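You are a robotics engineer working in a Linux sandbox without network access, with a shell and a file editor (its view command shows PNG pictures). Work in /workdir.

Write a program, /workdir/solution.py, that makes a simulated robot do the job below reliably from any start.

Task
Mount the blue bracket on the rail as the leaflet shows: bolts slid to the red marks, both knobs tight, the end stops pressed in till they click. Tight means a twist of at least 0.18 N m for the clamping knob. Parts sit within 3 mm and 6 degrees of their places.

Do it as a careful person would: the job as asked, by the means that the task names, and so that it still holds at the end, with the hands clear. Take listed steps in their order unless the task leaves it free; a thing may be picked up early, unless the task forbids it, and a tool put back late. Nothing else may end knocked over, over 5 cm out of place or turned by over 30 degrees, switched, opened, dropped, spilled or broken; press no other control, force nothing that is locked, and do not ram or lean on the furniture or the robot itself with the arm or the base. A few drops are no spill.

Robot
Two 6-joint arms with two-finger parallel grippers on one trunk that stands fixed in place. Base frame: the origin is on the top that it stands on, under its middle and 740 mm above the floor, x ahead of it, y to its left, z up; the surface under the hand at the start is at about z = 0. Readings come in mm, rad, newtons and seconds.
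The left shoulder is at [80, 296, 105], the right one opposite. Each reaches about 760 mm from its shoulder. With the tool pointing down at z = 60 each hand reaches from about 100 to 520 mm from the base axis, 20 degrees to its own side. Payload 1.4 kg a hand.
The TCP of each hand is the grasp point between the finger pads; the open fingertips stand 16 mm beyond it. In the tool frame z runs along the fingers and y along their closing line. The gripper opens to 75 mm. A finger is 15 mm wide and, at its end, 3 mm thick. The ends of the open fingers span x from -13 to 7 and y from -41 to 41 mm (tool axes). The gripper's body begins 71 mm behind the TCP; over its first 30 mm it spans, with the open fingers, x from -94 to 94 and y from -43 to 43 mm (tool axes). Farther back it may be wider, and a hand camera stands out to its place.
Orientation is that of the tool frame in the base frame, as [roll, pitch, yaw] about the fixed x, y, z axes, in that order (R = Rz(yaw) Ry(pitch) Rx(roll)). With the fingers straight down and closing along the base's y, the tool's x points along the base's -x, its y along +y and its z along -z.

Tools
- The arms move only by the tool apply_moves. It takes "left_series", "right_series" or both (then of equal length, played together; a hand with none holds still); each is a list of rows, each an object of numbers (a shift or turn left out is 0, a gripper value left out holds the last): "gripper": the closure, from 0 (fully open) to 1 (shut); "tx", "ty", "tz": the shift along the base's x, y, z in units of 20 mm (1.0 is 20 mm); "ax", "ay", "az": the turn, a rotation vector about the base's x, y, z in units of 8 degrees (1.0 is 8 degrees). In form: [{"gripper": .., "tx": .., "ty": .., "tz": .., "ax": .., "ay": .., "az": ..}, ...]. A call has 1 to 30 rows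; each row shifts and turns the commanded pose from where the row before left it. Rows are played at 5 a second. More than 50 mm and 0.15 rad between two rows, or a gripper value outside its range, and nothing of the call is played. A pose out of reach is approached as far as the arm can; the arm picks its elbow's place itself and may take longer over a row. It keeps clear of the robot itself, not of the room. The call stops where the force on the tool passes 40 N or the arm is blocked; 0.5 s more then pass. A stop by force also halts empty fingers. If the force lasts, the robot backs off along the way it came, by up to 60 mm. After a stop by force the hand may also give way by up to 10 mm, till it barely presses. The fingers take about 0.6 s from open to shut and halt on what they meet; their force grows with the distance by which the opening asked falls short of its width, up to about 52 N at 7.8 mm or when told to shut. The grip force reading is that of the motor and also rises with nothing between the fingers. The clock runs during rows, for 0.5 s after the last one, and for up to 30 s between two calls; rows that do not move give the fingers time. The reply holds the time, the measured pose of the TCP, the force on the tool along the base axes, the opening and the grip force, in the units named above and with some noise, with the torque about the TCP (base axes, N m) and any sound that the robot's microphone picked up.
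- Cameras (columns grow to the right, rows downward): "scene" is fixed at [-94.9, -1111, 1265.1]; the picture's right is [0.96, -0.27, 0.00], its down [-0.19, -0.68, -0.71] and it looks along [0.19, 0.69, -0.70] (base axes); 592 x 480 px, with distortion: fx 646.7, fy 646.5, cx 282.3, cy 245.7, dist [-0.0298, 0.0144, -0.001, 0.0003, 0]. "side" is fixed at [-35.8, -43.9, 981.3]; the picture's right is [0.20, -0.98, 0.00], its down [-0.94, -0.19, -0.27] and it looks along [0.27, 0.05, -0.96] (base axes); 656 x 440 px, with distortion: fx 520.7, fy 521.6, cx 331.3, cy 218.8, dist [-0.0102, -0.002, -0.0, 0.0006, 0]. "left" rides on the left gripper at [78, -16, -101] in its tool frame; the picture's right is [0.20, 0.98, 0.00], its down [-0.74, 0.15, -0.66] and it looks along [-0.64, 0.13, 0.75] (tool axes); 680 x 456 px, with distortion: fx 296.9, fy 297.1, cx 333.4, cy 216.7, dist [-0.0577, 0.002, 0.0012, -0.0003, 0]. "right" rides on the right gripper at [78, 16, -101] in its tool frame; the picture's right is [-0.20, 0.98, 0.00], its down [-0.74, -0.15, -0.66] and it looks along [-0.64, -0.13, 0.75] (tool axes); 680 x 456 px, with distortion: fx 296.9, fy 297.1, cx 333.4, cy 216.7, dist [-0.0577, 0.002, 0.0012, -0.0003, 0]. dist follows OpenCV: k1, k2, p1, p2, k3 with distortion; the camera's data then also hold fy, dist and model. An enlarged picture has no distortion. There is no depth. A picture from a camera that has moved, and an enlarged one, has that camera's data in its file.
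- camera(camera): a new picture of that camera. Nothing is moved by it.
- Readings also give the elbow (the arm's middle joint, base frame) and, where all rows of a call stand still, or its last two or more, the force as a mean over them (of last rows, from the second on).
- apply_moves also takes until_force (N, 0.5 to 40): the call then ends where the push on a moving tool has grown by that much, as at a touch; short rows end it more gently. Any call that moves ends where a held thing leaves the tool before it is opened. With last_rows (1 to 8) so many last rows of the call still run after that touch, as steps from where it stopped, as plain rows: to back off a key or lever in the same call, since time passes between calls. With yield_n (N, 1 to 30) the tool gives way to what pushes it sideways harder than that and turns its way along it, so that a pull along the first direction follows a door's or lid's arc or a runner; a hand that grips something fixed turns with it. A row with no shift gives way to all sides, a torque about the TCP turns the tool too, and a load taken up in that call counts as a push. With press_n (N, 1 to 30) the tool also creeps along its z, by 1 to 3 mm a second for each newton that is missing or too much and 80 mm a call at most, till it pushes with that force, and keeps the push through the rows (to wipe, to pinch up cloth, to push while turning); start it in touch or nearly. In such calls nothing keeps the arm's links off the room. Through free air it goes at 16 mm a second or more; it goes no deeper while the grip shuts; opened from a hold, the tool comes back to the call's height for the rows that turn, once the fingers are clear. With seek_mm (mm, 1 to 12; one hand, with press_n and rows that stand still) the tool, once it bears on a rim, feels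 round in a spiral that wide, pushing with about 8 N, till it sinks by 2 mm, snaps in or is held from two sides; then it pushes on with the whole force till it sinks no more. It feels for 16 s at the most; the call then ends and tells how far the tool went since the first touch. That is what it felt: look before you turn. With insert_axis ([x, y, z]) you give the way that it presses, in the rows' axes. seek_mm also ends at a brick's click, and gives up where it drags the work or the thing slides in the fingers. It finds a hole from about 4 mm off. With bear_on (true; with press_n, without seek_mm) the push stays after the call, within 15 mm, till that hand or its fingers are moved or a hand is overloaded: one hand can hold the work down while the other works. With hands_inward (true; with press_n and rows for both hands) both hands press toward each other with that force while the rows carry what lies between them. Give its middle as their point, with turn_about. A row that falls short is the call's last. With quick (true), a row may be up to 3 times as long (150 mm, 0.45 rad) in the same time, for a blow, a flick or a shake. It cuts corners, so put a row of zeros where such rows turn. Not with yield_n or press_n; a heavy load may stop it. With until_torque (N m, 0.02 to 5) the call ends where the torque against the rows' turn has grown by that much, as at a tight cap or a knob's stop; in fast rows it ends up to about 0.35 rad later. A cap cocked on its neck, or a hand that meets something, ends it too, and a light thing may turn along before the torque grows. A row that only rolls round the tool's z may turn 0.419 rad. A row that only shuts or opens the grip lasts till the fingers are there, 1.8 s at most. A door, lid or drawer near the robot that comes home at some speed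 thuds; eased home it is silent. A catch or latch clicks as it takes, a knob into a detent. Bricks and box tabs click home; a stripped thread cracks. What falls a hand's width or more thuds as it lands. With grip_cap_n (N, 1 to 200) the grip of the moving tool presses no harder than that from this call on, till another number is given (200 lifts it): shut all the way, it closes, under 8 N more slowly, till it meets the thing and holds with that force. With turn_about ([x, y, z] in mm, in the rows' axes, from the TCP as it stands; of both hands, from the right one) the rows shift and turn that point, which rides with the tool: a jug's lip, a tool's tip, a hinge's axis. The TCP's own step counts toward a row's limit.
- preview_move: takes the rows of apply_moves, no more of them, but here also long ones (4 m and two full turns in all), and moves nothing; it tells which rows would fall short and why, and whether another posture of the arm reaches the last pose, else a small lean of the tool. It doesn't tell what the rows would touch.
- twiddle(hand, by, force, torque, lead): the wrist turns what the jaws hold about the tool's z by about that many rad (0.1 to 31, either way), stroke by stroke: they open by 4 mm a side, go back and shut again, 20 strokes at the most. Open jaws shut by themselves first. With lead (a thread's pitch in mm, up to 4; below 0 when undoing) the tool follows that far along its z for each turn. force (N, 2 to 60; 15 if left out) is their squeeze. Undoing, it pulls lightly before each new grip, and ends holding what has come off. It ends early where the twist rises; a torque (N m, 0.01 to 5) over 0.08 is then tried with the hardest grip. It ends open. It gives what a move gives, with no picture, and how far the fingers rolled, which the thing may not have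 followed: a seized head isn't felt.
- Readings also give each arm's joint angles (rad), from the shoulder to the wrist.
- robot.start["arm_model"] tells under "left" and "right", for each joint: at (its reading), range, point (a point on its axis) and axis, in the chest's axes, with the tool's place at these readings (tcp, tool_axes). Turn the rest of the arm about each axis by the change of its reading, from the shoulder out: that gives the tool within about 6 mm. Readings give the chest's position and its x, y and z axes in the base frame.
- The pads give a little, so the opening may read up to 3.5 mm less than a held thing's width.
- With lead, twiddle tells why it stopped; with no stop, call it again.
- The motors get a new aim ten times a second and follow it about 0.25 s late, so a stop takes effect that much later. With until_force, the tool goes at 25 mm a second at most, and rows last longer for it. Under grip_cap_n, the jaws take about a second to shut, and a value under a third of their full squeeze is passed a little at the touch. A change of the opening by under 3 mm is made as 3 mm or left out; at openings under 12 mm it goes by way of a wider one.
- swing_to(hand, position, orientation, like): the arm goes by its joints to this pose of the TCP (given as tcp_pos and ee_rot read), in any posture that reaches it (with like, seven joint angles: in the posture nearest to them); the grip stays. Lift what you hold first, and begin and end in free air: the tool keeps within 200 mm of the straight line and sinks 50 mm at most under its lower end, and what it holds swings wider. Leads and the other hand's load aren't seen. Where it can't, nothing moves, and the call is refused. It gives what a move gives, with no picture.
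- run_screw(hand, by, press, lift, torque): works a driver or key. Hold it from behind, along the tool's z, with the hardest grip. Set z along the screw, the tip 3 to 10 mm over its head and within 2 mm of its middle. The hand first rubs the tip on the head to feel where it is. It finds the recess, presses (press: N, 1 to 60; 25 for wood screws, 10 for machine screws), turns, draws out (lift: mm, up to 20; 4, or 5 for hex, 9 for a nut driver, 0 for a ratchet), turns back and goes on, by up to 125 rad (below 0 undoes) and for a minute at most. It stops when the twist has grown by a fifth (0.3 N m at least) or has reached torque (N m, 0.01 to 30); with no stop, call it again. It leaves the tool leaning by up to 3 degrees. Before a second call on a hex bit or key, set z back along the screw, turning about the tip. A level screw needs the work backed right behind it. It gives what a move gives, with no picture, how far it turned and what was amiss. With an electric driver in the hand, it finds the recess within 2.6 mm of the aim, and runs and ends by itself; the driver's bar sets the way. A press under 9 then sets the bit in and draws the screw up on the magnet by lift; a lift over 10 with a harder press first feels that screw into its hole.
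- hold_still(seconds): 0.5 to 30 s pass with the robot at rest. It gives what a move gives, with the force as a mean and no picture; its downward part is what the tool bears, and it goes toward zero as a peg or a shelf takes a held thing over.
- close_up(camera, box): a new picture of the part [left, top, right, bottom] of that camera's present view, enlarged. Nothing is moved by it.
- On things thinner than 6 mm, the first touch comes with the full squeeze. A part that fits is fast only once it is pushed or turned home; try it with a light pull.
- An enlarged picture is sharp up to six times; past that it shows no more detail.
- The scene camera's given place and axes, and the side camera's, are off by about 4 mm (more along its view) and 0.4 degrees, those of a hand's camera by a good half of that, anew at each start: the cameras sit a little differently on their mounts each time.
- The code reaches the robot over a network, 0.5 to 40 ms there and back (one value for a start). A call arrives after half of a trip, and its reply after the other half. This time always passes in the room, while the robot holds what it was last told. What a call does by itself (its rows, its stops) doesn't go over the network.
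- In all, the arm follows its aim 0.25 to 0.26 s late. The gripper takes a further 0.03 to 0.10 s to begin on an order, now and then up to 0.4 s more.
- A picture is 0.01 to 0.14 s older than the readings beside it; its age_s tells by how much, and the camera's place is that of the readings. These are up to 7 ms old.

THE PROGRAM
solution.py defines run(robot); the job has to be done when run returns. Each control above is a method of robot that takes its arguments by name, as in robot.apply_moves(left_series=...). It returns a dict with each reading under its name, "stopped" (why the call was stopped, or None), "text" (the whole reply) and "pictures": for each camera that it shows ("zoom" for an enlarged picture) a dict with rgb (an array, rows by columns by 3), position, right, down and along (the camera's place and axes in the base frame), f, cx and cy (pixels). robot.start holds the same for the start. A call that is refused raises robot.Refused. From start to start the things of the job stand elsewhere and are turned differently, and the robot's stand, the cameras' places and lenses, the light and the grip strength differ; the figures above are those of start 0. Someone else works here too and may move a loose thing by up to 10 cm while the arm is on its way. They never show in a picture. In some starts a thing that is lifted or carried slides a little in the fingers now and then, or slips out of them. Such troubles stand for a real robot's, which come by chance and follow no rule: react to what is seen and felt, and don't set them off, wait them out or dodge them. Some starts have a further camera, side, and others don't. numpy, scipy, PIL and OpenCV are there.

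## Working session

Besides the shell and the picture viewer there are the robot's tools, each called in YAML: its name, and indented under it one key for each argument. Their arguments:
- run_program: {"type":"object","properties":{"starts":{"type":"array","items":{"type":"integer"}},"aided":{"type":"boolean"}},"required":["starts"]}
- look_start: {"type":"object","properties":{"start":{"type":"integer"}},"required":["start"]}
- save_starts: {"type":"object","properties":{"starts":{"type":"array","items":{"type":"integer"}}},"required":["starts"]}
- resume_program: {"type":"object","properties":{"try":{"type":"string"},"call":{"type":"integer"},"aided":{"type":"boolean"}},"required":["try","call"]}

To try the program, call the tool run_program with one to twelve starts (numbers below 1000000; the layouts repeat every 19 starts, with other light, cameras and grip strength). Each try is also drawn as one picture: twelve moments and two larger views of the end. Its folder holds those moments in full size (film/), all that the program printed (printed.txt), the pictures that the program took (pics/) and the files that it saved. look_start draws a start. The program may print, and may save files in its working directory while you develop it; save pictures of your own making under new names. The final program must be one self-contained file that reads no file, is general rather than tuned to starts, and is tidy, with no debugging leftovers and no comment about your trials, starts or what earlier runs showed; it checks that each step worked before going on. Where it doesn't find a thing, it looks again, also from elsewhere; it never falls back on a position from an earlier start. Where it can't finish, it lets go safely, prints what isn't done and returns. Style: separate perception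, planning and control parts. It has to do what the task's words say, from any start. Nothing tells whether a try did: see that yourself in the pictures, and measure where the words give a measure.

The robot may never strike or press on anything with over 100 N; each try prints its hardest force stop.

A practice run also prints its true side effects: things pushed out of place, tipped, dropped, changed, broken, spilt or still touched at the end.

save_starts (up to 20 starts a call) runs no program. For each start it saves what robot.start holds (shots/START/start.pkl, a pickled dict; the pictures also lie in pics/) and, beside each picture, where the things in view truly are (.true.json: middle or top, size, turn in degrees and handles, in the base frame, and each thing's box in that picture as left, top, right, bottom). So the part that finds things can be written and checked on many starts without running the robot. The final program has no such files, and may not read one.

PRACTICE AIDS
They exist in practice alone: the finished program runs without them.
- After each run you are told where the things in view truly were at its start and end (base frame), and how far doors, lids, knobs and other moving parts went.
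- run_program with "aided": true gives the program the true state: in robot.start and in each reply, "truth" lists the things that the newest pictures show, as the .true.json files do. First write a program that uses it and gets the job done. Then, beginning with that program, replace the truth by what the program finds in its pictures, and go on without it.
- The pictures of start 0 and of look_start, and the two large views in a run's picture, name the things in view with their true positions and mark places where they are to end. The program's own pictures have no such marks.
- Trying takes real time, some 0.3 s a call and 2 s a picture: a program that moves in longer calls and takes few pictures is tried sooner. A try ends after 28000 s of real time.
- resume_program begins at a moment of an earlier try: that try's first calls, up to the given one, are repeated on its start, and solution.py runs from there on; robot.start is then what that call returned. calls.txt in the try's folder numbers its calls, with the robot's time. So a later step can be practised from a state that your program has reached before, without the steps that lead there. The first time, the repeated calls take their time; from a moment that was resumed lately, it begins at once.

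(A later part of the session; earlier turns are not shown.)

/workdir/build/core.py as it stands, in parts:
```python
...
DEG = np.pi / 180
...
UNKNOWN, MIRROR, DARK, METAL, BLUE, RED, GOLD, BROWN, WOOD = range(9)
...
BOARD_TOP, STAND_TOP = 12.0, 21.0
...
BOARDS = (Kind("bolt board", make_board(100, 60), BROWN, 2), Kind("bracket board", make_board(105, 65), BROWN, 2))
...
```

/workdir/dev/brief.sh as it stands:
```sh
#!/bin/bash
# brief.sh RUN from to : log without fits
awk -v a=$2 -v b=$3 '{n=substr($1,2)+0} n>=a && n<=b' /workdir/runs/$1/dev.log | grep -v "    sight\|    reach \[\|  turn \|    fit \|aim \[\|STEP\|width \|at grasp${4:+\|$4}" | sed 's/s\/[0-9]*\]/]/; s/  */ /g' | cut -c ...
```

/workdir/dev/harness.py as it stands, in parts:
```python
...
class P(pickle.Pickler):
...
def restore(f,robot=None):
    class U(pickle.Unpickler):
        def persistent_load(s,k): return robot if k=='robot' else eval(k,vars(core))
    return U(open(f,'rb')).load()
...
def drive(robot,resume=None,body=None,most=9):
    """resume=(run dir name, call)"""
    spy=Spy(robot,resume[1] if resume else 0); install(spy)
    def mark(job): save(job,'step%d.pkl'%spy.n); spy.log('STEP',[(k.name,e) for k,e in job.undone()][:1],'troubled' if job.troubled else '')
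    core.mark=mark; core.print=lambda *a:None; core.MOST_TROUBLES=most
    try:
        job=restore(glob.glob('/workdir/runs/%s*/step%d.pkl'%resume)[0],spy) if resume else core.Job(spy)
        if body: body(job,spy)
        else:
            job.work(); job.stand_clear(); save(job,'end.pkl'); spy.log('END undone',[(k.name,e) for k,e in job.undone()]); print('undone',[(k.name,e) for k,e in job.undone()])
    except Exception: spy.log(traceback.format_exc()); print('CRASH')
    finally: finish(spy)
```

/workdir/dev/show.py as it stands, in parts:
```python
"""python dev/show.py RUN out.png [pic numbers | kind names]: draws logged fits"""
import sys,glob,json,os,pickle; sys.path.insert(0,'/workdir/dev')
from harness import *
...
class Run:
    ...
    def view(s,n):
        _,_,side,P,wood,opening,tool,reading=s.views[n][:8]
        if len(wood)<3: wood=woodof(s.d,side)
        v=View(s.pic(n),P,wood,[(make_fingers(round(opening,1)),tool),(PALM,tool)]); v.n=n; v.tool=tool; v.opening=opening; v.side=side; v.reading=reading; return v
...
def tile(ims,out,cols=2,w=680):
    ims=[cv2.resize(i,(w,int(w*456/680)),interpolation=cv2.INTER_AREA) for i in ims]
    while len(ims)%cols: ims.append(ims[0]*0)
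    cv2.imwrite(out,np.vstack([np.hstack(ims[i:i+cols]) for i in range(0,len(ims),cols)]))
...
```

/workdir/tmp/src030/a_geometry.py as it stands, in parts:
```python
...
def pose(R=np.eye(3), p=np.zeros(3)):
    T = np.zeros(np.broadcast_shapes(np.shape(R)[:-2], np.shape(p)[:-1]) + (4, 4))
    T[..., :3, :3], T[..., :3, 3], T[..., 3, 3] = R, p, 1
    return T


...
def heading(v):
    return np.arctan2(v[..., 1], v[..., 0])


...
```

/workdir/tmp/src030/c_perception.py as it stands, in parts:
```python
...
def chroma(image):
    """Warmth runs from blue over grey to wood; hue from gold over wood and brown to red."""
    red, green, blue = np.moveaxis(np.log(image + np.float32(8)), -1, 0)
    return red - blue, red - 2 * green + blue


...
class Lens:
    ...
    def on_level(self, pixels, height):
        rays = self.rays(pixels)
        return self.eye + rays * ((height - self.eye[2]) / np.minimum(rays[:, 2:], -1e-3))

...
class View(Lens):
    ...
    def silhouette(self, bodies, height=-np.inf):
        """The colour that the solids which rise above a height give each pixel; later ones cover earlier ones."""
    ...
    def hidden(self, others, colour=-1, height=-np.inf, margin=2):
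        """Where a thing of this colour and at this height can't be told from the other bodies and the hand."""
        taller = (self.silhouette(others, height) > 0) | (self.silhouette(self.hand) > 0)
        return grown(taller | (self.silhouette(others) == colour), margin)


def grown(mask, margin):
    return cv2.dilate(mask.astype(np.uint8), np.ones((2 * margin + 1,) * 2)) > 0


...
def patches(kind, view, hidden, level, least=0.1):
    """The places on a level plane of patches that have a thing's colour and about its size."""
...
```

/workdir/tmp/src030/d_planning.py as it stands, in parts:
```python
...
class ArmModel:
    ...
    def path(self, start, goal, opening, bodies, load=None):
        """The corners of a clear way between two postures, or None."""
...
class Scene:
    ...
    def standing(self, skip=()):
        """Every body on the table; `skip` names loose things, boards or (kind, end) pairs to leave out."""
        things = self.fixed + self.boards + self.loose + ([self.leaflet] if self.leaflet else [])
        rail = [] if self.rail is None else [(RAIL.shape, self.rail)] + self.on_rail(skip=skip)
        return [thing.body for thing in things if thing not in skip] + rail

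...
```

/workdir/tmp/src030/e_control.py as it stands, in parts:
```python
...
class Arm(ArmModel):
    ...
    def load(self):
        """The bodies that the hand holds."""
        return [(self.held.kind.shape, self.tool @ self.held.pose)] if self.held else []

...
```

View /workdir/tmp/a.png

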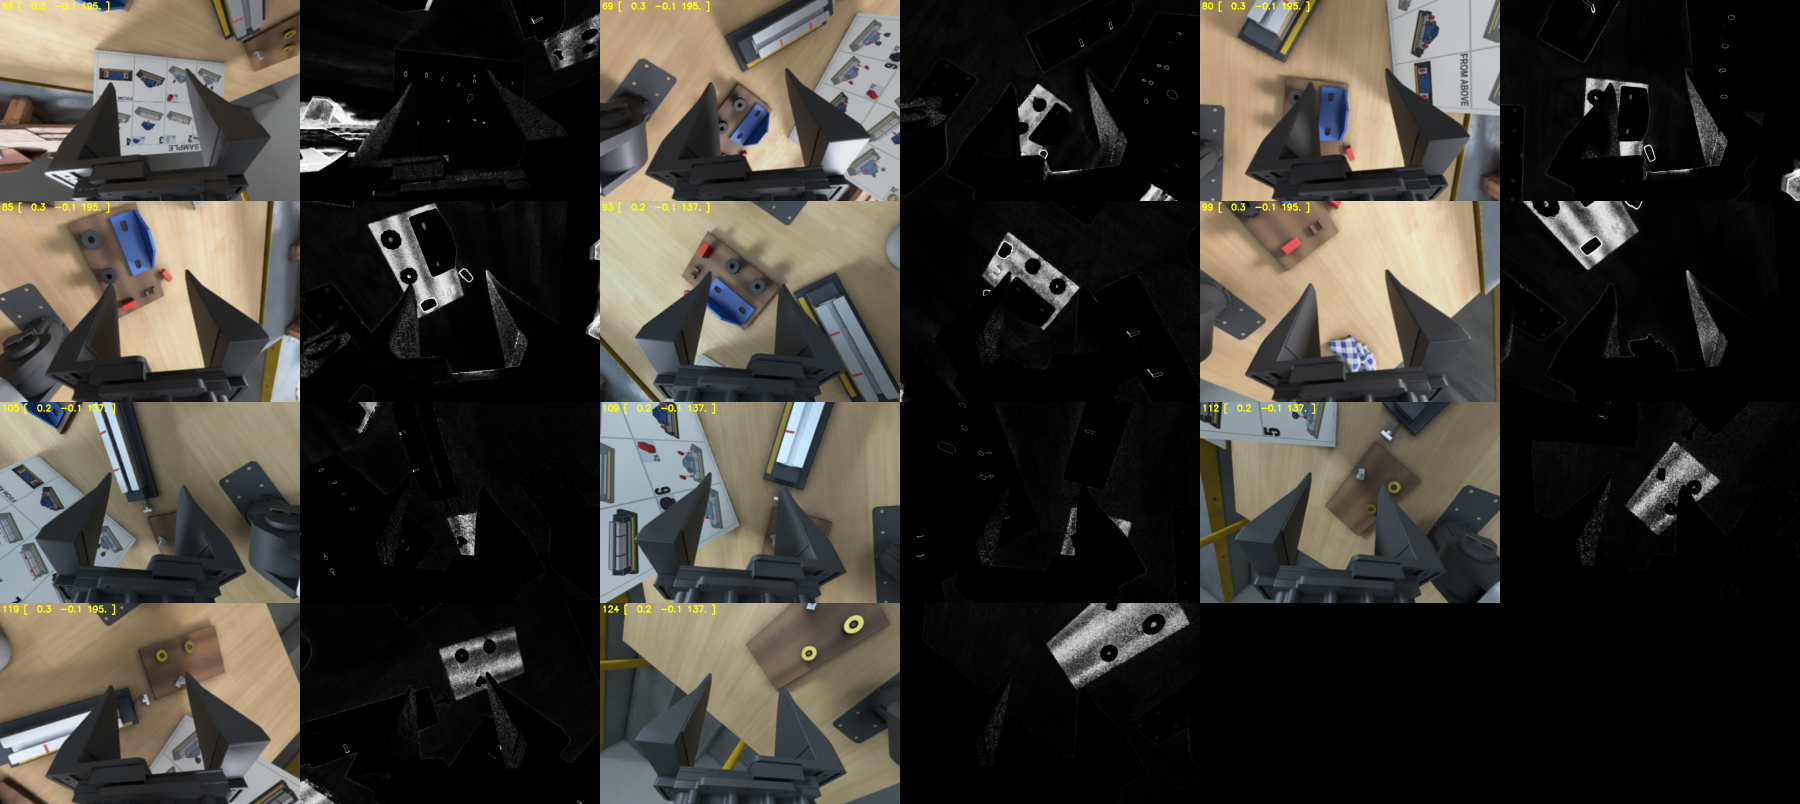

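```bash
cd /workdir && cat > dev/b2.py <<'EOF'
import sys; sys.path.insert(0,'/workdir/dev')
from show import *
core.log=lambda *a:None
r=Run(sys.argv[1]); last=int(sys.argv[2]); job=restore(r.d+'/step%d.pkl'%last); sc=job.scene
ns=[c[0] for c in r.calls if c[1]=='camera' and int(sys.argv[3])<=c[0]<=last]
print([ (b.kind.name,b.pose[:3,3]) for b in sc.boards], sc.leaflet.pose[:3,3], [(p.kind.name,p.centre) for p in sc.loose])
ims=[]
for n in ns:
    v=r.view(n); h=v.hidden(sc.standing())
    print(n,patches(BOARDS[0],v,h,BOARD_TOP,0.05), patches(BOARDS[0],v,h,BOARD_TOP,0.3))
    im=np.clip(v.image,0,255).astype(np.uint8)[...,::-1].copy(); im[h]=im[h]//2+(0,0,100); im[(v.colours[BROWN]>0.5)&~h]=(0,255,0); ims.append(im)
tile(ims,'tmp/a.png',4,400)
EOF
python dev/b2.py 030_start56 124 68; cat shots/18/pics/000_scene.true.json | python -c "
import json,sys
for t in json.load(sys.stdin): print(t)" | cut -c1-220 | head -30
```

```text
[('bracket board', array([ 268.2, -242.5,    0.1]))] [415.4  18.4   2.7] [('bracket', array([ 299.9, -205.8,   33.1])), ('knob', array([ 228.2, -240.4,   21.4])), ('knob', array([ 226.4, -171.9,   24. ])), ('end stop', array([ 351.1, -297.7,    9.3])), ('end stop', array([ 239.2, -319.3,   21.7])), ('bolt', array([280.9, 256.9,  23. ])), ('washer', array([205. , 253.1,  21. ])), ('washer', array([227.9, 317.6,  25.2])), ('bolt', array([260.8, 157.4,   4.1]))]
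69 [] []
80 [[ 895.2 -429.1   12. ]] []
85 [[ 988.3 -869.4   12. ]
 [ 874.8 -423.5   12. ]] []
93 [] []
99 [] []
105 [[245.7 232.2  12. ]] []
109 [] []
112 [[258.5 267.9  12. ]] []
119 [[270.4 286.1  12. ]] []
124 [[270.2 302.7  12. ]
 [200.1 286.8  12. ]] []
time_s
things
```

View /workdir/tmp/a.png

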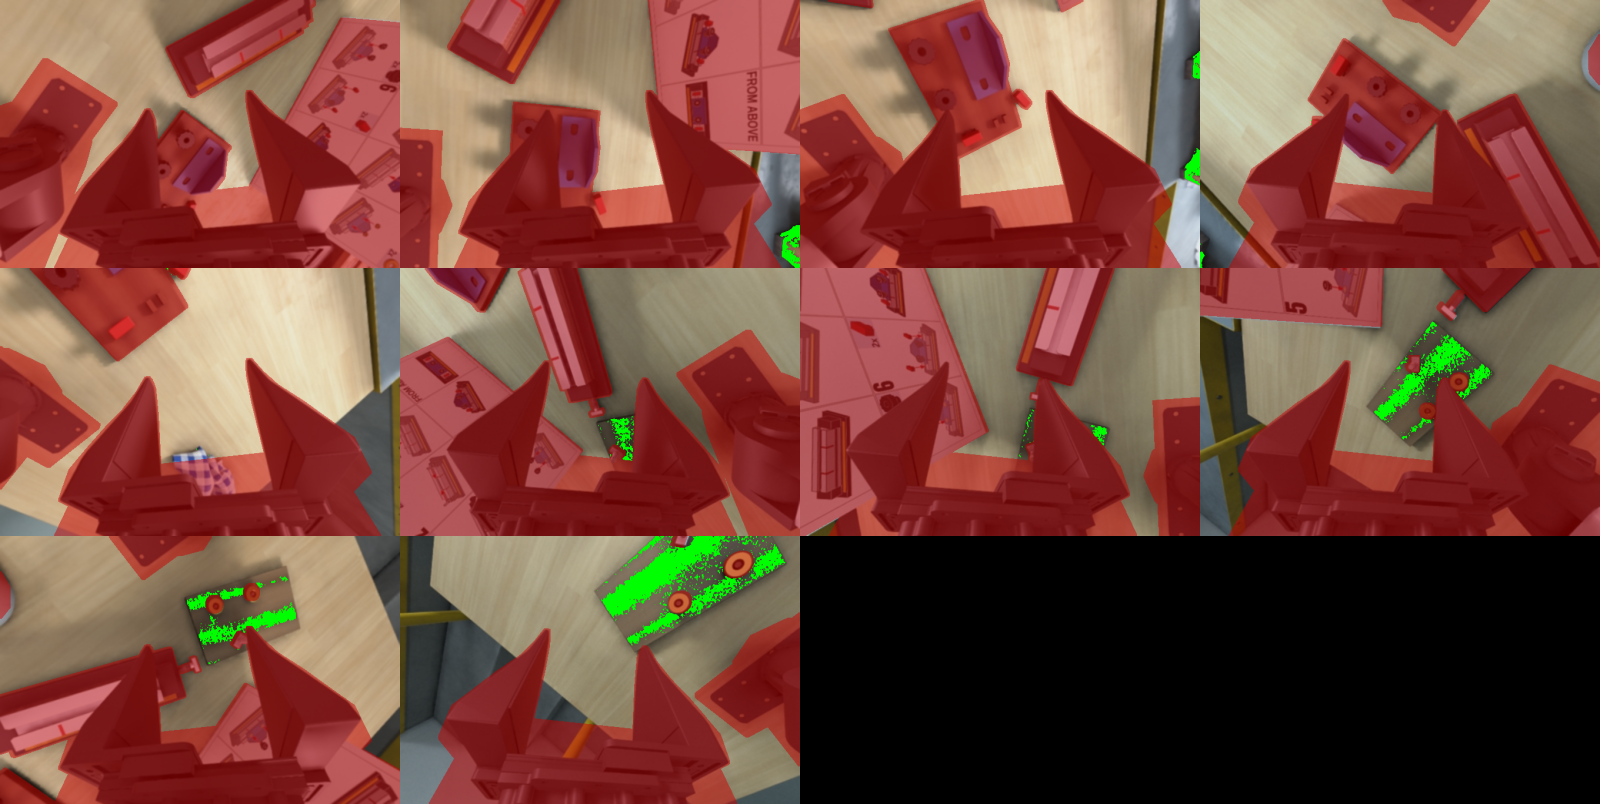

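```bash
cd /workdir && cat > dev/b3.py <<'EOF'
import sys; sys.path.insert(0,'/workdir/dev')
from show import *
core.log=lambda *a:None
for d in sorted(glob.glob('/workdir/runs/029_*')+glob.glob('/workdir/runs/030_*')):
    r=Run(os.path.basename(d)); steps=sorted(int(os.path.basename(f)[4:-4]) for f in glob.glob(d+'/step*.pkl'))
    job=restore(d+'/step%d.pkl'%steps[4]); sc=job.scene
    ns=[c[0] for c in r.calls if c[1]=='camera' and steps[3]<c[0]<=steps[4]]
    out={}
    for n in ns:
        v=r.view(n); wood=r.views[n][4]; warm,hue=chroma(cv2.GaussianBlur(v.image,(0,0),1.5)); hue=hue-wood[1]; lev=v.image.max(2)
        h=v.hidden(sc.standing(sc.boards),margin=5)
        b=v.silhouette([x.body for x in sc.boards])>0
        inb=(cv2.erode(b.astype(np.uint8),np.ones((9,9)))>0)&~h
        yy,xx=np.mgrid[:456,:680]; P=v.on_level(np.c_[xx.ravel(),yy.ravel()].astype(float),0).reshape(456,680,3)
        tab=~grown(b,5)&~h&(P[...,0]>50)&(P[...,0]<450)&(abs(P[...,1])<400)&(v.colours[WOOD]>0.5)
        o=out.setdefault(v.side,[[],[]]); o[0].append(hue[inb]); o[1].append(hue[tab])
    print(os.path.basename(d),*['%s board %s table %s'%(s,np.round(np.percentile(np.concatenate(o[0]),(5,25,50))*1000).astype(int) if sum(map(len,o[0])) else '-',np.round(np.percentile(np.concatenate(o[1]),(50,90,98))*1000).astype(int)) for s,o in out.items()])
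EOF
python dev/b3.py
```

```text
029_start21 right board [ 61  82 102] table [ 2 17 25] left board [ 68  87 105] table [ 0 11 18]
029_start24 right board [ 70 105 122] table [-1 19 29] left board [ 72  98 115] table [-3 16 28]
029_start25 right board [ 67  95 110] table [-5  9 21] left board [ 71  94 109] table [-2 13 25]
029_start26 right board [ 60  84 102] table [-6 12 21] left board [ 82 101 116] table [ 9 20 27]
029_start29 right board [ 55  90 107] table [-5 13 22] left board [ 69  97 114] table [ 3 18 27]
029_start30 right board [ 79 104 126] table [ 7 30 46] left board [ 70  94 112] table [ 2 21 38]
029_start32 right board [ 75 105 122] table [-5 12 26] left board [ 76 101 116] table [ 5 24 35]
029_start33 right board [ 52  81 101] table [-9 13 27] left board [ 94 112 126] table [11 26 36]
029_start34 right board [ 62  84 105] table [-2 18 30] left board [ 72  90 105] table [10 28 35]
029_start35 right board [ 67  99 113] table [-5  9 16] left board [ 77  93 110] table [15 27 33]
029_start36 right board [ 82 108 121] table [-2 15 30] left board [ 79  98 115] table [ 5 16 23]
029_start38 right board [44 71 89] table [-13   8  19] left board [ 78  97 115] table [ 7 29 43]
030_start39 right board [ 66  97 115] table [-5 17 28] left board [ 77 102 119] table [ 8 28 39]
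030_start41 right board [ 88 111 132] table [23 57 68] left board [ 72  97 117] table [33 50 57]
030_start42 right board [ 56  84 104] table [-7  9 21] left board [ 40  87 105] table [-2 15 27]
030_start43 right board [ 78 112 128] table [ 4 27 40] left board [ 74  99 117] table [13 32 42]
030_start44 right board [ 50  81 102] table [ 1 18 28] left board [ 50  91 109] table [11 32 40]
030_start45 right board [ 70 101 118] table [ 3 24 34] left board [ 64  89 106] table [-5 14 26]
030_start46 right board [ 77  96 115] table [ 0 16 31] left board [ 79  91 110] table [-8 13 93]
030_start47 right board [ 61  96 113] table [-4 10 19] left board [ 71 100 119] table [ 7 25 37]
030_start48 right board [ 66  93 110] table [ 0 16 24] left board [ 77  99 115] table [ 4 19 28]
030_start49 right board [ 73 102 117] table [ 2 14 23] left board [ 60  87 106] table [ 0 14 23]
030_start50 right board [ 65  85 104] table [ 0 14 26] left board [ 66  87 105] table [ 4 23 37]
030_start56 right board [ 71  87 108] table [-2 13 76] left board [ 81  96 113] table [  0  75 118]
```

```bash
cd /workdir && dev/brief.sh 030_start41 60 480 "push" | grep -v "locate BOLT.*score 0\.[0-4]" | head -120
```

```text
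[62 119] locate RAIL pic 62 sup 0.68 col 0.28 strain 0.1 score 0.79 [203.8 -22. 25.6] tilt 0.3 1.0s
[64 123] locate RAIL pic 64 sup 0.66 col 0.21 strain 0.1 score 0.75 [202.7 -20.1 26.5] tilt 0.6 1.0s
[66 128] locate RAIL pic 66 sup 0.70 col 0.25 strain 0.1 score 0.80 [203. -20.1 26.6] tilt 0.6 1.0s
[66 128] calibrated 1.1846339465870186 18 [array([ -0.8, 7.4, 3.6, 34.3, 2.8, -23.3]), array([ -1.8, 5.5, -1.5, -34.4, 3.5, -39.7])] [array(
[72 141] locate BOLT pic 72 sup 0.33 col 0.48 strain 1.3 score 0.51 [ 348.4 -231.4 12.4] tilt 91.4 0.6s
[74 141] locate BRACKET pic 74 sup 0.43 col 0.80 strain 1.3 score 0.75 [ 312.8 -263.3 33.6] tilt 1.4 1.1s
[74 141] settled BRACKET pic 74 sup 0.65 col 0.79 strain 0.9 score 0.97 [ 311.4 -263.1 35.2] tilt 0.3 0.0s
[77 147] locate BOLT pic 77 sup 0.43 col 0.70 strain 1.0 score 0.70 [ 428.6 -194. 23.5] tilt 2.4 0.6s
[77 147] settled BOLT pic 77 sup 0.41 col 0.70 strain 0.1 score 0.69 [ 429.3 -194.1 23.9] tilt 0.1 0.0s
[80 147] locate BOLT pic 80 sup 0.00 col 0.00 strain 0.0 score -0.00 [ 327.1 -247.6 11.6] tilt 93.7 0.4s
[81 147] locate KNOB pic 81 sup 0.09 col 0.28 strain 0.4 score 0.20 [ 288.4 -211.8 24.8] tilt 89.7 0.9s
[82 147] locate KNOB pic 82 sup 0.23 col 0.53 strain 0.4 score 0.45 [ 214.9 -207.4 14. ] tilt 1.5 0.7s
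[87 154] locate BOLT pic 87 sup 0.39 col 0.83 strain 1.1 score 0.71 [ 517.5 -197. 15.3] tilt 106.9 0.5s
[87 154] settled BOLT pic 87 sup 0.39 col 0.83 strain 1.1 score 0.71 [ 517.5 -197. 15.3] tilt 106.9 0.0s
[88 154] locate KNOB pic 88 sup 0.00 col 0.00 strain 0.0 score 0.00 [ 0. -0. 11.8] tilt 0.0 0.3s
[89 154] locate STOP pic 89 sup 0.72 col 0.95 strain 2.9 score 1.09 [ 238.6 -368.8 23. ] tilt 0.4 0.9s
[89 154] settled STOP pic 89 sup 0.69 col 0.96 strain 0.1 score 1.08 [ 238.6 -368.3 23.8] tilt 0.0 0.0s
[90 154] locate STOP pic 90 sup 0.66 col 0.91 strain 1.2 score 1.02 [ 299.2 -369.2 22.2] tilt 1.3 1.0s
[90 154] settled STOP pic 90 sup 0.64 col 0.91 strain 0.1 score 1.01 [ 299.1 -368.9 22.7] tilt 0.1 0.0s
[95 170] locate KNOB pic 95 sup 0.08 col 0.01 strain 0.2 score 0.09 [239.5 153.1 22.4] tilt 91.6 0.5s
[96 170] locate KNOB pic 96 sup 0.35 col 0.66 strain 0.1 score 0.62 [ 216.7 -205.7 18.3] tilt 0.6 0.8s
[96 170] settled KNOB pic 96 sup 0.35 col 0.67 strain 0.1 score 0.61 [ 216.8 -205.9 18. ] tilt 0.1 0.0s
[97 170] locate KNOB pic 97 sup 0.40 col 0.63 strain 3.1 score 0.63 [ 227.2 -289.9 24.4] tilt 3.7 0.8s
[97 170] settled KNOB pic 97 sup 0.44 col 0.63 strain 0.5 score 0.69 [ 227.3 -289.3 25.4] tilt 0.2 0.0s
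[105 191] locate WASHER pic 105 sup 0.57 col 0.84 strain 4.0 score 0.89 [257.3 193.1 21.3] tilt 3.0 0.1s
[105 191] settled WASHER pic 105 sup 0.57 col 0.84 strain 1.6 score 0.89 [255.9 192.6 23.4] tilt 0.1 0.0s
[106 191] locate WASHER pic 106 sup 0.53 col 0.78 strain 2.2 score 0.84 [255.2 265.8 16.1] tilt 4.4 0.1s
[106 191] settled WASHER pic 106 sup 0.50 col 0.77 strain 4.4 score 0.79 [253.3 264.2 19.1] tilt 0.3 0.0s
[118 220] locate BOARD0 pic 94 sup 0.30 col 0.45 strain 0.3 score 0.48 [ 261.2 -287.9 5.8] tilt 0.0 0.3s
[118 220] locate BOARD1 pic 94 sup 0.47 col 0.60 strain 1.5 score 0.70 [ 265.7 -292.9 4.8] tilt 0.1 0.3s
[118 220] locate BOARD0 pic 110 sup 0.34 col 0.47 strain 0.9 score 0.52 [282.7 256.9 6. ] tilt 0.3 0.3s
[118 220] locate BOARD1 pic 110 sup 0.19 col 0.43 strain 1.0 score 0.36 [278.3 251.4 6.2] tilt 0.0 0.3s
[118 220] TROUBLE no way to take the bolt
[132 251] locate BOLT pic 132 sup 0.35 col 0.67 strain 1.6 score 0.61 [ 426.9 -191.3 13.1] tilt 106.5 0.5s
[132 251] settled BOLT pic 132 sup 0.35 col 0.67 strain 1.6 score 0.61 [ 426.9 -191.3 13.1] tilt 106.5 0.0s
[132 251] TROUBLE no way to take the bolt
[145 273] locate BOLT pic 145 sup 0.34 col 0.59 strain 2.5 score 0.56 [ 429.2 -190.9 21.4] tilt 6.4 0.6s
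[147 273] locate BOLT pic 147 sup 0.44 col 0.94 strain 3.1 score 0.80 [ 547.4 -201.1 21.5] tilt 7.4 0.5s
[147 273] settled BOLT pic 147 sup 0.44 col 0.94 strain 3.1 score 0.80 [ 547.4 -201.1 21.5] tilt 7.4 0.0s
[147 273] TROUBLE no way to take the bolt
[161 301] locate BOLT pic 161 sup 0.34 col 0.72 strain 4.7 score 0.60 [ 430.5 -195. 12.2] tilt 92.0 0.6s
[161 301] settled BOLT pic 161 sup 0.34 col 0.72 strain 4.7 score 0.60 [ 430.5 -195. 12.2] tilt 92.0 0.0s
[161 301] TROUBLE no way to take the bolt
[175 332] locate BOLT pic 175 sup 0.33 col 0.67 strain 2.0 score 0.59 [ 414.2 -189.9 14.9] tilt 106.1 0.5s
[176 332] locate BOLT pic 176 sup 0.00 col 0.00 strain 0.0 score -0.00 [ 345.4 -228. 22. ] tilt 0.0 0.5s
[185 350] locate BOLT pic 185 sup 0.36 col 0.64 strain 0.6 score 0.61 [ 386. -187.4 11.4] tilt 93.0 0.5s
[185 350] settled BOLT pic 185 sup 0.34 col 0.65 strain 0.1 score 0.60 [ 386. -187.3 11.2] tilt 93.5 0.0s
[185 350] TROUBLE no way to take the bolt
[198 373] locate BOLT pic 198 sup 0.31 col 0.69 strain 3.0 score 0.58 [ 414.1 -189.9 12.5] tilt 106.8 0.6s
[199 373] locate BOLT pic 199 sup 0.00 col 0.00 strain 0.0 score -0.00 [ 328.9 -244.3 11.8] tilt 93.8 0.5s
[208 390] locate BOLT pic 208 sup 0.36 col 0.68 strain 2.7 score 0.62 [ 382.9 -186.9 20.5] tilt 7.6 0.5s
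[208 390] settled BOLT pic 208 sup 0.33 col 0.68 strain 0.1 score 0.61 [ 383. -185.9 20.5] tilt 0.1 0.0s
[208 390] plan bolt right 11.5 end 0 lean 37 [ 376.8 -188.9 77.3] 22.0 [ 273.1 -490. 32.8]
[211 408] settled BOLT pic 211 sup 0.38 col 0.63 strain 0.1 score 0.63 [ 381.3 -183.4 17.7] tilt 0.1 0.0s
[211 408] plan bolt right 8.9 end 0 lean 30 [ 376. -186. 75.4] 22.0 [ 274.1 -490. 33.7]
[218 431] TROUBLE the fingers missed the bolt
[236 465] locate BOLT pic 236 sup 0.00 col 0.00 strain 0.0 score -0.00 [ 309. -296.2 11.5] tilt 93.7 0.4s
[244 477] locate BOLT pic 244 sup 0.00 col 0.00 strain 0.0 score -0.00 [ 318.6 -226.2 12.1] tilt 93.5 0.4s
[250 490] locate BOLT pic 250 sup 0.00 col 0.00 strain 0.1 score -0.00 [ 313. -293.1 14.7] tilt 106.0 0.5s
[274 538] locate BOLT pic 274 sup 0.00 col 0.00 strain 0.0 score -0.00 [ 291.3 -304.1 11.7] tilt 93.7 0.4s
[290 576] locate BOLT pic 290 sup 0.50 col 0.94 strain 1.4 score 0.87 [221.3 322.3 26. ] tilt 0.5 0.4s
[290 576] settled BOLT pic 290 sup 0.50 col 0.94 strain 0.3 score 0.87 [221.3 322.1 26.2] tilt 0.2 0.0s
[290 576] plan bolt left 2.1 end -1 lean 0 [220.6 321.3 85.7] 22.0 None
[293 582] locate BOLT pic 293 sup 0.57 col 0.92 strain 0.6 score 0.94 [221.8 322. 27.6] tilt 0.8 0.4s
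[293 582] settled BOLT pic 293 sup 0.59 col 0.93 strain 1.5 score 0.95 [221.7 321.9 27.7] tilt 0.6 0.0s
[293 582] plan bolt left 0.6 end -1 lean 1 [221.2 321.1 87.2] 22.0 None
[304 605] held 0.85 [-0. 0.2 0. 1.7 -7.7 9.3]
[308 617] held 0.77 [ 0.1 -0.2 -0.3 3. -4.5 -3.6]
[312 622] held 0.85 [ 0.3 -0. -0.4 -0.3 -1. -1.7]
[330 643] held 0.55 [-0. -0. -0. -0.2 0.9 -5.9]
[330 643] short -0.18311801784385295
[335 648] mounted bolt -1 0.83 [ 0.2 -0.5 0.1 2.4 0.3 1.3]
[335 648] DONE bolt -1
[335 648] TROUBLE no way to take the bolt
[355 691] locate BOLT pic 355 sup 0.00 col 0.00 strain 0.0 score -0.00 [ 312.7 -288.3 11.7] tilt 93.7 0.5s
[419 793] locate BOLT pic 419 sup 0.51 col 0.91 strain 0.8 score 0.88 [270.4 329.3 20.9] tilt 1.5 0.5s
[419 793] settled BOLT pic 419 sup 0.51 col 0.91 strain 0.8 score 0.88 [270.4 329.3 20.9] tilt 1.5 0.0s
[419 793] plan bolt left 2.2 end 1 lean 1 [268.9 329. 80.4] 22.0 None
[422 799] locate BOLT pic 422 sup 0.53 col 0.94 strain 2.4 score 0.90 [272.3 329.2 27.1] tilt 0.7 0.5s
[422 799] settled BOLT pic 422 sup 0.53 col 0.94 strain 0.5 score 0.91 [272. 329. 27.6] tilt 0.3 0.0s
[422 799] plan bolt left 0.7 end 1 lean 0 [271.2 328.6 87.1] 22.0 None
[431 817] held 0.69 [-0.3 0.3 -0.3 1.3 -0.9 5.3]
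[435 828] held 0.65 [ 0.3 -0.2 -0.5 3.5 -4.2 0.9]
[440 837] held 0.78 [ 0.3 -0.1 -0.4 -0.7 -2. -1.7]
[443 840] held 0.80 [ 0.2 -0. -0.3 -0.3 -1.5 2. ]
[464 868] held 0.42 [ 0. -0. -0.2 0.2 3. -7.1]
[464 868] short -0.36916205359417376
[469 873] mounted bolt 1 0.49 [ 0.3 -0.1 0. 0.6 -0.2 2.5]
[469 873] DONE bolt 1
[469 873] plan bracket right 2.3 end 0 lean 7 [ 289. -256.7 91. ] 17.0 None
[474 890] locate BRACKET pic 474 sup 0.51 col 0.90 strain 0.0 score 0.87 [ 309.1 -262.9 34. ] tilt 0.2 0.6s
[474 890] settled BRACKET pic 474 sup 0.50 col 0.90 strain 0.1 score 0.86 [ 309.1 -262.9 34. ] tilt 0.2 0.0s
[474 890] plan bracket right 0.8 end 0 lean 7 [ 286.7 -256.8 89.8] 17.0 None
```

```bash
cd /workdir && python dev/show.py 030_start41 tmp/a.png 76 77 87 132 147 161 185 208 211 71 72 79
```

```text
[71, 72, 76, 77, 79, 87, 132, 147, 161, 185, 208, 211]
```

View /workdir/tmp/a.png

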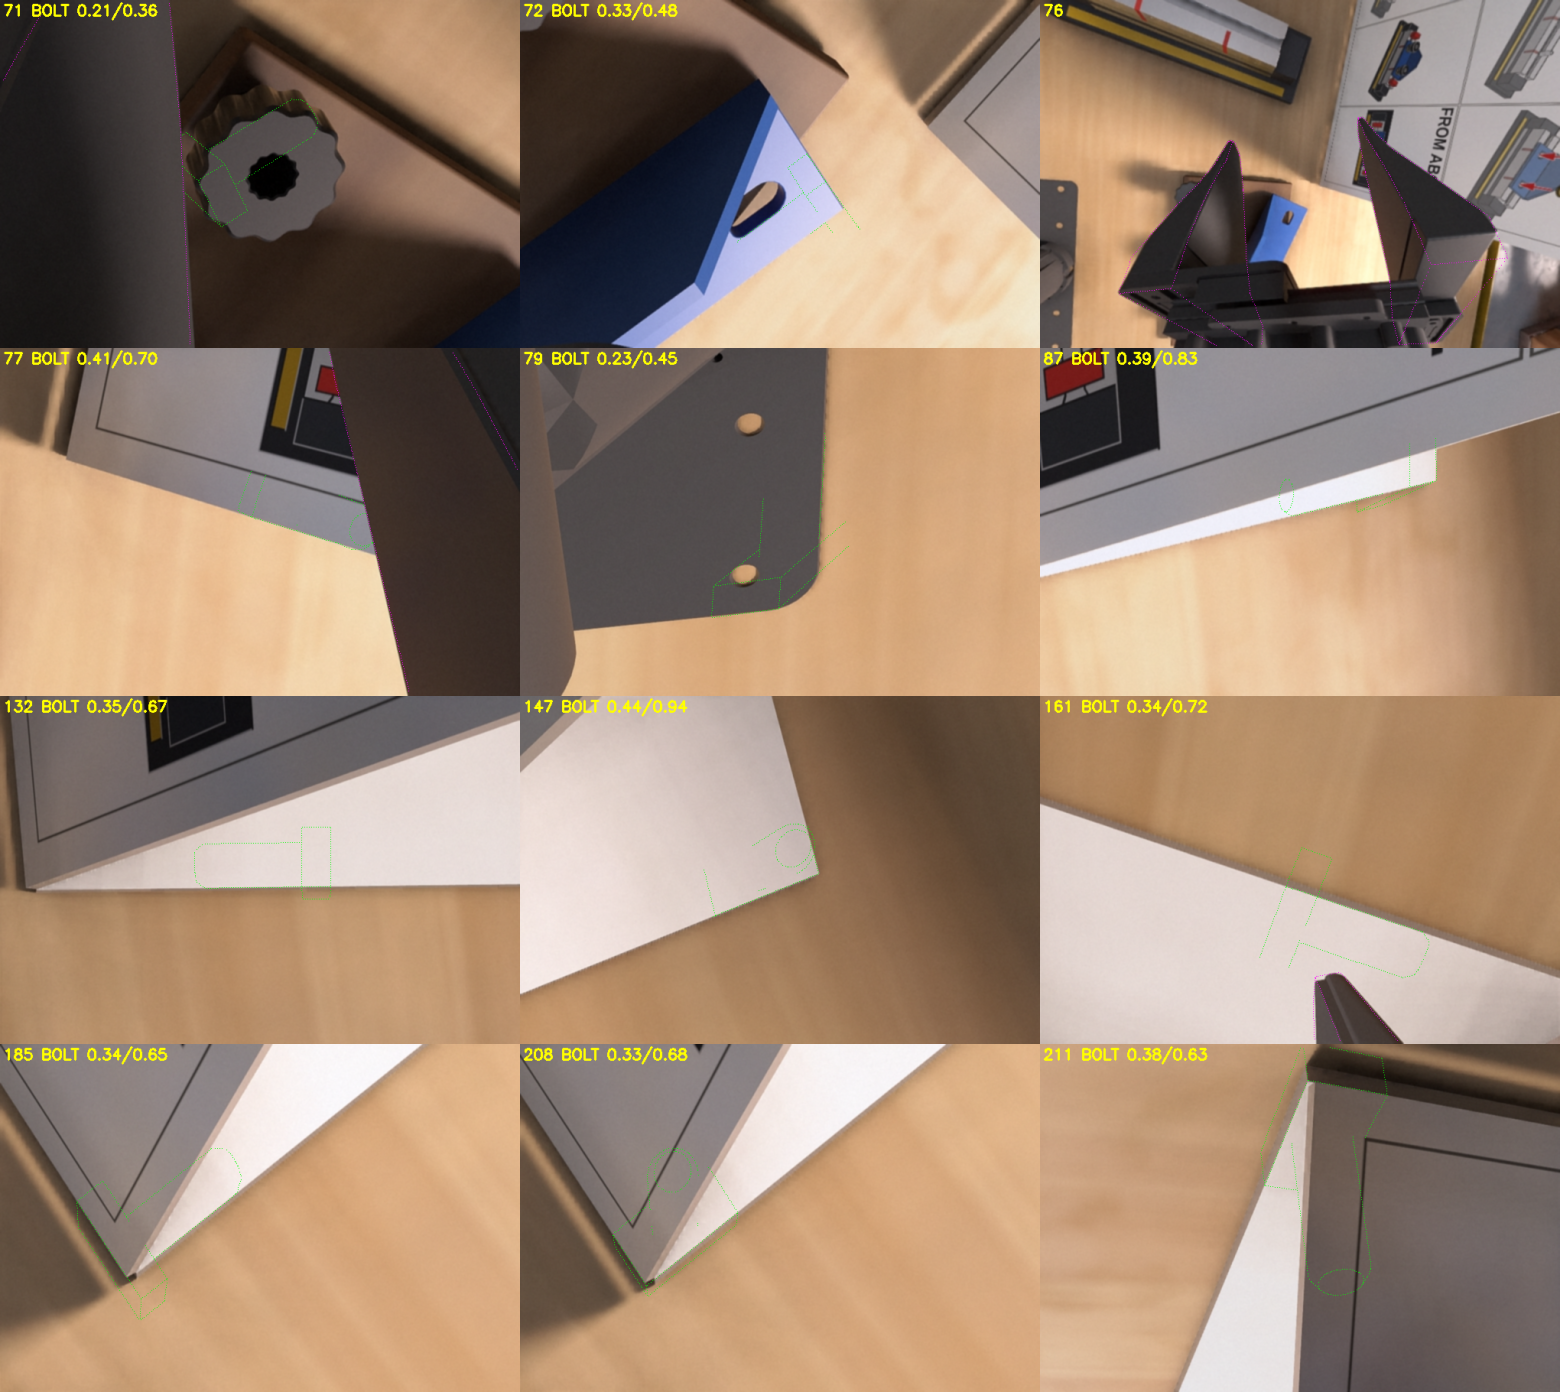

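```bash
cd /workdir && python - <<'EOF'
import json
d=json.load(open('/workdir/shots/3/pics/000_scene.true.json'))
for t in d['things']: print(json.dumps(t)[:260])
EOF
cat > dev/l1.py <<'EOF'
import sys; sys.path.insert(0,'/workdir/dev')
from show import *
core.log=lambda *a:None
def truth(n,name):
    for cam in('scene','side','left','right'):
        f='/workdir/shots/%d/pics/000_%s.true.json'%(n%19,cam)
        if os.path.exists(f):
            for t in json.load(open(f))['things']:
                if name in t['name']: return t
if __name__=='__main__':
  for d in sorted(glob.glob('/workdir/runs/029_*')+glob.glob('/workdir/runs/030_*')):
    steps=sorted(int(os.path.basename(f)[4:-4]) for f in glob.glob(d+'/step*.pkl')); n=int(d.split('start')[1])
    sc=restore(d+'/step%d.pkl'%steps[4]).scene; t=truth(n,'leaflet'); r=truth(n,'rail')
    k=[k for k in t if k in('middle','middle_mm','centre','at')]
    print(n,sc.leaflet and (sc.leaflet.centre,round(heading(sc.leaflet.pose[:3,0])/DEG,1)),{k:v for k,v in t.items() if k not in('name','box','size','size_mm')})
EOF
python dev/l1.py | cut -c1-200
```

```text
{"name": "slotted rail", "centre": [203.0, -20.0, 27.0], "size": [250.0, 85.0, 54.0], "yaw": -11.0, "tilt": 0, "foot_top_z": [0.0, 54.0], "box": [226, 248, 364, 333]}
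{"name": "angle bracket", "centre": [309.0, -262.0, 35.0], "size": [116.0, 52.0, 46.0], "yaw": 70.0, "tilt": 0, "foot_top_z": [12.0, 58.0], "box": [432, 309, 478, 357]}
{"name": "short slot bolt", "centre": [221.0, 319.0, 28.0], "size": [13.0, 24.0, 32.0], "yaw": 136.0, "tilt": 0, "foot_top_z": [12.0, 44.0], "box": [188, 198, 196, 214]}
{"name": "gold washer", "centre": [250.0, 263.0, 23.0], "size": [25.0, 24.0, 4.0], "yaw": -86.0, "tilt": 0, "foot_top_z": [21.0, 25.0], "box": [212, 208, 224, 216]}
{"name": "short slot bolt", "centre": [270.0, 327.0, 28.0], "size": [13.0, 24.0, 32.0], "yaw": 173.0, "tilt": 0, "foot_top_z": [12.0, 44.0], "box": [203, 188, 213, 205]}
{"name": "gold washer", "centre": [256.0, 193.0, 23.0], "size": [25.0, 24.0, 4.0], "yaw": -86.0, "tilt": 0, "foot_top_z": [21.0, 25.0], "box": [235, 220, 248, 229]}
{"name": "clamping knob", "centre": [214.0, -203.0, 24.0], "size": [32.0, 32.0, 24.0], "yaw": 82.0, "tilt": 0, "foot_top_z": [12.0, 36.0], "box": [372, 322, 383, 337]}
{"name": "end stop", "centre": [237.0, -365.0, 24.0], "size": [14.0, 32.0, 22.0], "yaw": -90.0, "tilt": 0, "foot_top_z": [13.0, 35.0], "box": [468, 371, 488, 393]}
{"name": "clamping knob", "centre": [225.0, -289.0, 24.0], "size": [32.0, 32.0, 24.0], "yaw": -90.0, "tilt": 0, "foot_top_z": [12.0, 36.0], "box": [425, 346, 442, 369]}
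{"name": "end stop", "centre": [297.0, -365.0, 24.0], "size": [14.0, 32.0, 22.0], "yaw": -90.0, "tilt": 0, "foot_top_z": [13.0, 35.0], "box": [488, 349, 508, 371]}
{"name": "short bolt board", "centre": [281.0, 256.0, 12.0], "size": [200.0, 120.0, 24.0], "yaw": -86.0, "tilt": 0, "foot_top_z": [0.0, 24.0], "box": [182, 187, 284, 246]}
{"name": "bracket board", "centre": [265.0, -290.0, 10.0], "size": [210.0, 130.0, 20.0], "yaw": -90.0, "tilt": 0, "foot_top_z": [0.0, 20.0], "box": [367, 333, 523, 418]}
{"name": "rail leaflet", "centre": [484.0, 14.0, 133.0], "size": [420.0, 193.0, 265.0], "yaw": -95.0, "tilt": 0, "foot_top_z": [0.0, 265.0], "box": [281, 73, 488, 280]}
21 (array([518.9, 122.9, 133. ]), np.float64(-96.4)) {'centre': [514.0, 116.0, 133.0], 'yaw': -96.0, 'tilt': 0, 'foot_top_z': [0.0, 265.0]}
24 (array([519.4, 114.1, 134.9]), np.float64(-105.4)) {'centre': [518.0, 116.0, 133.0], 'yaw': -106.0, 'tilt': 0, 'foot_top_z': [0.0, 265.0]}
25 (array([559.5, -88.6, 136.4]), np.float64(-82.5)) {'centre': [555.0, -87.0, 133.0], 'yaw': -84.0, 'tilt': 0, 'foot_top_z': [0.0, 265.0]}
26 (array([542.4, 111.4, 135. ]), np.float64(-102.1)) {'centre': [542.0, 110.0, 133.0], 'yaw': -103.0, 'tilt': 0, 'foot_top_z': [0.0, 265.0]}
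29 (array([530.6,  -2.5, 135.6]), np.float64(-85.6)) {'centre': [527.0, -2.0, 133.0], 'yaw': -86.0, 'tilt': 0, 'foot_top_z': [0.0, 265.0]}
30 (array([581. ,  93.8, 133.8]), np.float64(-90.5)) {'centre': [576.0, 96.0, 133.0], 'yaw': -91.0, 'tilt': 0, 'foot_top_z': [0.0, 265.0]}
32 (array([535.8, -19.4, 135. ]), np.float64(-98.4)) {'centre': [532.0, -20.0, 133.0], 'yaw': -99.0, 'tilt': 0, 'foot_top_z': [0.0, 265.0]}
33 (array([559.9,  98.3, 134.9]), np.float64(-86.3)) {'centre': [554.0, 100.0, 133.0], 'yaw': -87.0, 'tilt': 0, 'foot_top_z': [0.0, 265.0]}
34 (array([518.9, 109.1, 132.9]), np.float64(-96.4)) {'centre': [513.0, 101.0, 133.0], 'yaw': -97.0, 'tilt': 0, 'foot_top_z': [0.0, 265.0]}
35 (array([545. ,  42.4, 134.4]), np.float64(-91.5)) {'centre': [542.0, 43.0, 133.0], 'yaw': -92.0, 'tilt': 0, 'foot_top_z': [0.0, 265.0]}
36 (array([560.4,  80.7, 133.6]), np.float64(-98.5)) {'centre': [555.0, 80.0, 133.0], 'yaw': -99.0, 'tilt': 0, 'foot_top_z': [0.0, 265.0]}
38 (array([545.2, 120. , 134.5]), np.float64(-73.5)) {'centre': [540.0, 120.0, 133.0], 'yaw': -74.0, 'tilt': 0, 'foot_top_z': [0.0, 265.0]}
39 (array([561.3, 111.5, 134.7]), np.float64(-79.2)) {'centre': [556.0, 114.0, 133.0], 'yaw': -80.0, 'tilt': 0, 'foot_top_z': [0.0, 265.0]}
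41 (array([489.4,  21.1, 132.8]), np.float64(-95.0)) {'centre': [484.0, 14.0, 133.0], 'yaw': -95.0, 'tilt': 0, 'foot_top_z': [0.0, 265.0]}
42 (array([546.3, -28.6, 135.2]), np.float64(-90.0)) {'centre': [544.0, -28.0, 133.0], 'yaw': -91.0, 'tilt': 0, 'foot_top_z': [0.0, 265.0]}
43 (array([517.5, 115. , 134.5]), np.float64(-105.2)) {'centre': [518.0, 116.0, 133.0], 'yaw': -106.0, 'tilt': 0, 'foot_top_z': [0.0, 265.0]}
44 (array([557.3, -89.7, 135.5]), np.float64(-83.0)) {'centre': [555.0, -87.0, 133.0], 'yaw': -84.0, 'tilt': 0, 'foot_top_z': [0.0, 265.0]}
45 (array([543.3, 109.3, 134.4]), np.float64(-102.3)) {'centre': [542.0, 110.0, 133.0], 'yaw': -103.0, 'tilt': 0, 'foot_top_z': [0.0, 265.0]}
46 (array([534.5, 122.3, 135.1]), np.float64(-87.9)) {'centre': [531.0, 122.0, 133.0], 'yaw': -88.0, 'tilt': 0, 'foot_top_z': [0.0, 265.0]}
47 (array([548.8,  31.9, 134.1]), np.float64(-86.5)) {'centre': [544.0, 32.0, 133.0], 'yaw': -87.0, 'tilt': 0, 'foot_top_z': [0.0, 265.0]}
48 (array([531.4,  -3.1, 135. ]), np.float64(-85.9)) {'centre': [527.0, -2.0, 133.0], 'yaw': -86.0, 'tilt': 0, 'foot_top_z': [0.0, 265.0]}
49 (array([581.2,  94.7, 134.2]), np.float64(-90.3)) {'centre': [576.0, 96.0, 133.0], 'yaw': -91.0, 'tilt': 0, 'foot_top_z': [0.0, 265.0]}
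50 (array([558.3,  33.2, 133.7]), np.float64(-86.2)) {'centre': [554.0, 33.0, 133.0], 'yaw': -87.0, 'tilt': 0, 'foot_top_z': [0.0, 265.0]}
56 (array([508.7,  43.6, 135.1]), np.float64(-74.6)) {'centre': [505.0, 44.0, 133.0], 'yaw': -75.0, 'tilt': 0, 'foot_top_z': [0.0, 265.0]}
```

```bash
cd /workdir && cat dev/evloc.py; cat dev/evshow.py; cat dev/ed.py; ls dev tmp | head -120
```

```text
import sys; sys.path.insert(0,'/workdir/dev')
from show import *
from multiprocessing import Pool
def view(c):
    p=json.load(open(c['pic'][:-4]+'.json')); p['rgb']=cv2.imread(c['pic'])[...,::-1].copy()
    _,_,side,P,wood,opening,tool,reading=c['view'][:8]
    if len(wood)<3: wood=woodof('/workdir/runs/'+c['run'],side)
    v=View(p,P,wood,[(make_fingers(round(opening,1)),tool),(PALM,tool)]); v.tool=tool; return v
def one(c):
    v=view(c); kind=getattr(core,c['kind']); others=[(SH[a],T) for a,T in c['others']]
    seed=v.eye+c['ray']*(20-v.eye[2])/c['ray'][2]; seed[2]=np.mean(kind.heights)
    f=locate(kind,[v],others,seed,0.7*kind.shape.radius+8,LOOSE_SPREAD)
    cen=transform(f.pose,kind.shape.centre); tilt=angle_between(f.pose[:3,2],Z)/DEG
    if c['lab'] is None: return 'F',f.score,f.support,f.colouring
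    vis=1-v.hidden([])[tuple(np.clip(np.int32(v.project(around(c['lab'][0],12))),0,v.size-1).T[::-1])].mean()
    ok=length(np.cross(cen-c['lab'][0],c['ray']))<7 and abs(tilt-c['lab'][1])<12
    return ('T' if ok else 'W' if vis>0.99 else 'H'),f.score,f.support,f.colouring
if __name__=='__main__':
    cases=[c for c in pickle.load(open('/workdir/tmp/locset.pkl','rb')) if c['kind'] in sys.argv[1:]]
    res=Pool(2).map(one,cases)
    for k in sys.argv[1:]:
        for lab in 'TWHF':
            rs=sorted((r[1],r[2],r[3],c['run'][2:].replace('_start','/')+':%d'%c['n']) for r,c in zip(res,cases) if c['kind']==k and r[0]==lab)
            if not rs: continue
            a=np.array([r[:3] for r in rs]); ex=rs[:5] if lab=='T' else rs[::-1][:6]
            print(k,lab,len(rs),'score pct',np.round(np.percentile(a[:,0],[5,25,50,95]),2).tolist(),' '.join('%s=%.2f(%.2f)'%(e[3],e[0],e[1]) for e in ex))
"""evshow.py out KIND 6/10:123 ... : re-locates and draws"""
import sys; sys.path.insert(0,'/workdir/dev')
from evloc import *
cases=pickle.load(open('/workdir/tmp/locset.pkl','rb')); ims=[]
for a in sys.argv[3:]:
    c=[c for c in cases if c['kind']==sys.argv[2] and c['run'][2:].replace('_start','/')+':%d'%c['n']==a][0]
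    v=view(c); kind=getattr(core,c['kind']); others=[(SH[a],T) for a,T in c['others']]
    seed=v.eye+c['ray']*(20-v.eye[2])/c['ray'][2]; seed[2]=np.mean(kind.heights)
    f=locate(kind,[v],others,seed,0.7*kind.shape.radius+8,LOOSE_SPREAD)
    im=draw(v,[(kind.shape,f.pose)],others)
    cv2.putText(im,a+' %.2f/%.2f t%.0f (%s)'%(f.support,f.colouring,angle_between(f.pose[:3,2],Z)/DEG,c['lab'] and c['lab'][1]),(4,20),0,0.75,(0,255,255),2); ims.append(im)
c=1 if len(ims)==1 else 2 if len(ims)<=6 else 3 if len(ims)<=12 else 4
tile(ims,sys.argv[1],c,[680,680,520,420][c-1])
def sub(f,a,b,n=1):
    s=open(f).read(); assert s.count(a)>=1,(f,a); open(f,'w').write(s.replace(a,b) if n==0 else s.replace(a,b,n))
def cut(f,a,b,new):
    "replace from marker a up to marker b (None: the end)"
    s=open(f).read(); i=s.index(a); j=len(s) if b is None else s.index(b,i+1); open(f,'w').write(s[:i]+new+s[j:])
A,B,C,D,Ec,F,G=['/workdir/src/'+x for x in('a_geometry.py','b_shapes.py','c_perception.py','d_planning.py','e_control.py','f_survey.py','g_job.py')]
dev:
__pycache__
a_geometry.py
b1.py
b2.py
b3.py
brief.sh
c1.py
c2.py
c3.py
c4.py
c5.py
calls.py
cmp.py
ed.py
evcal.py
evheld.py
evloc.py
evshow.py
f2.py
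fing0.pkl
fing1.pkl
harness.py
k1.py
kin0.py
kinobs.pkl
l1.py
lint.py
mkset.py
models0.py
models1.py
multi.py
p1.py
p2.py
parts0.pkl
railfit.pkl
railposes.pkl
show.py
t1.py
t10.py
t2.py
t3.py
t4.py
t5.py
t6.py
t7.py
t8.py
t9.py
truth.py
twist.py
vis0.py
why.py
zerr.py

tmp:
a.png
b.png
e.py
e1.py
f.png
heldset.pkl
l.txt
locset.pkl
src027
src029
src030
t.py
```

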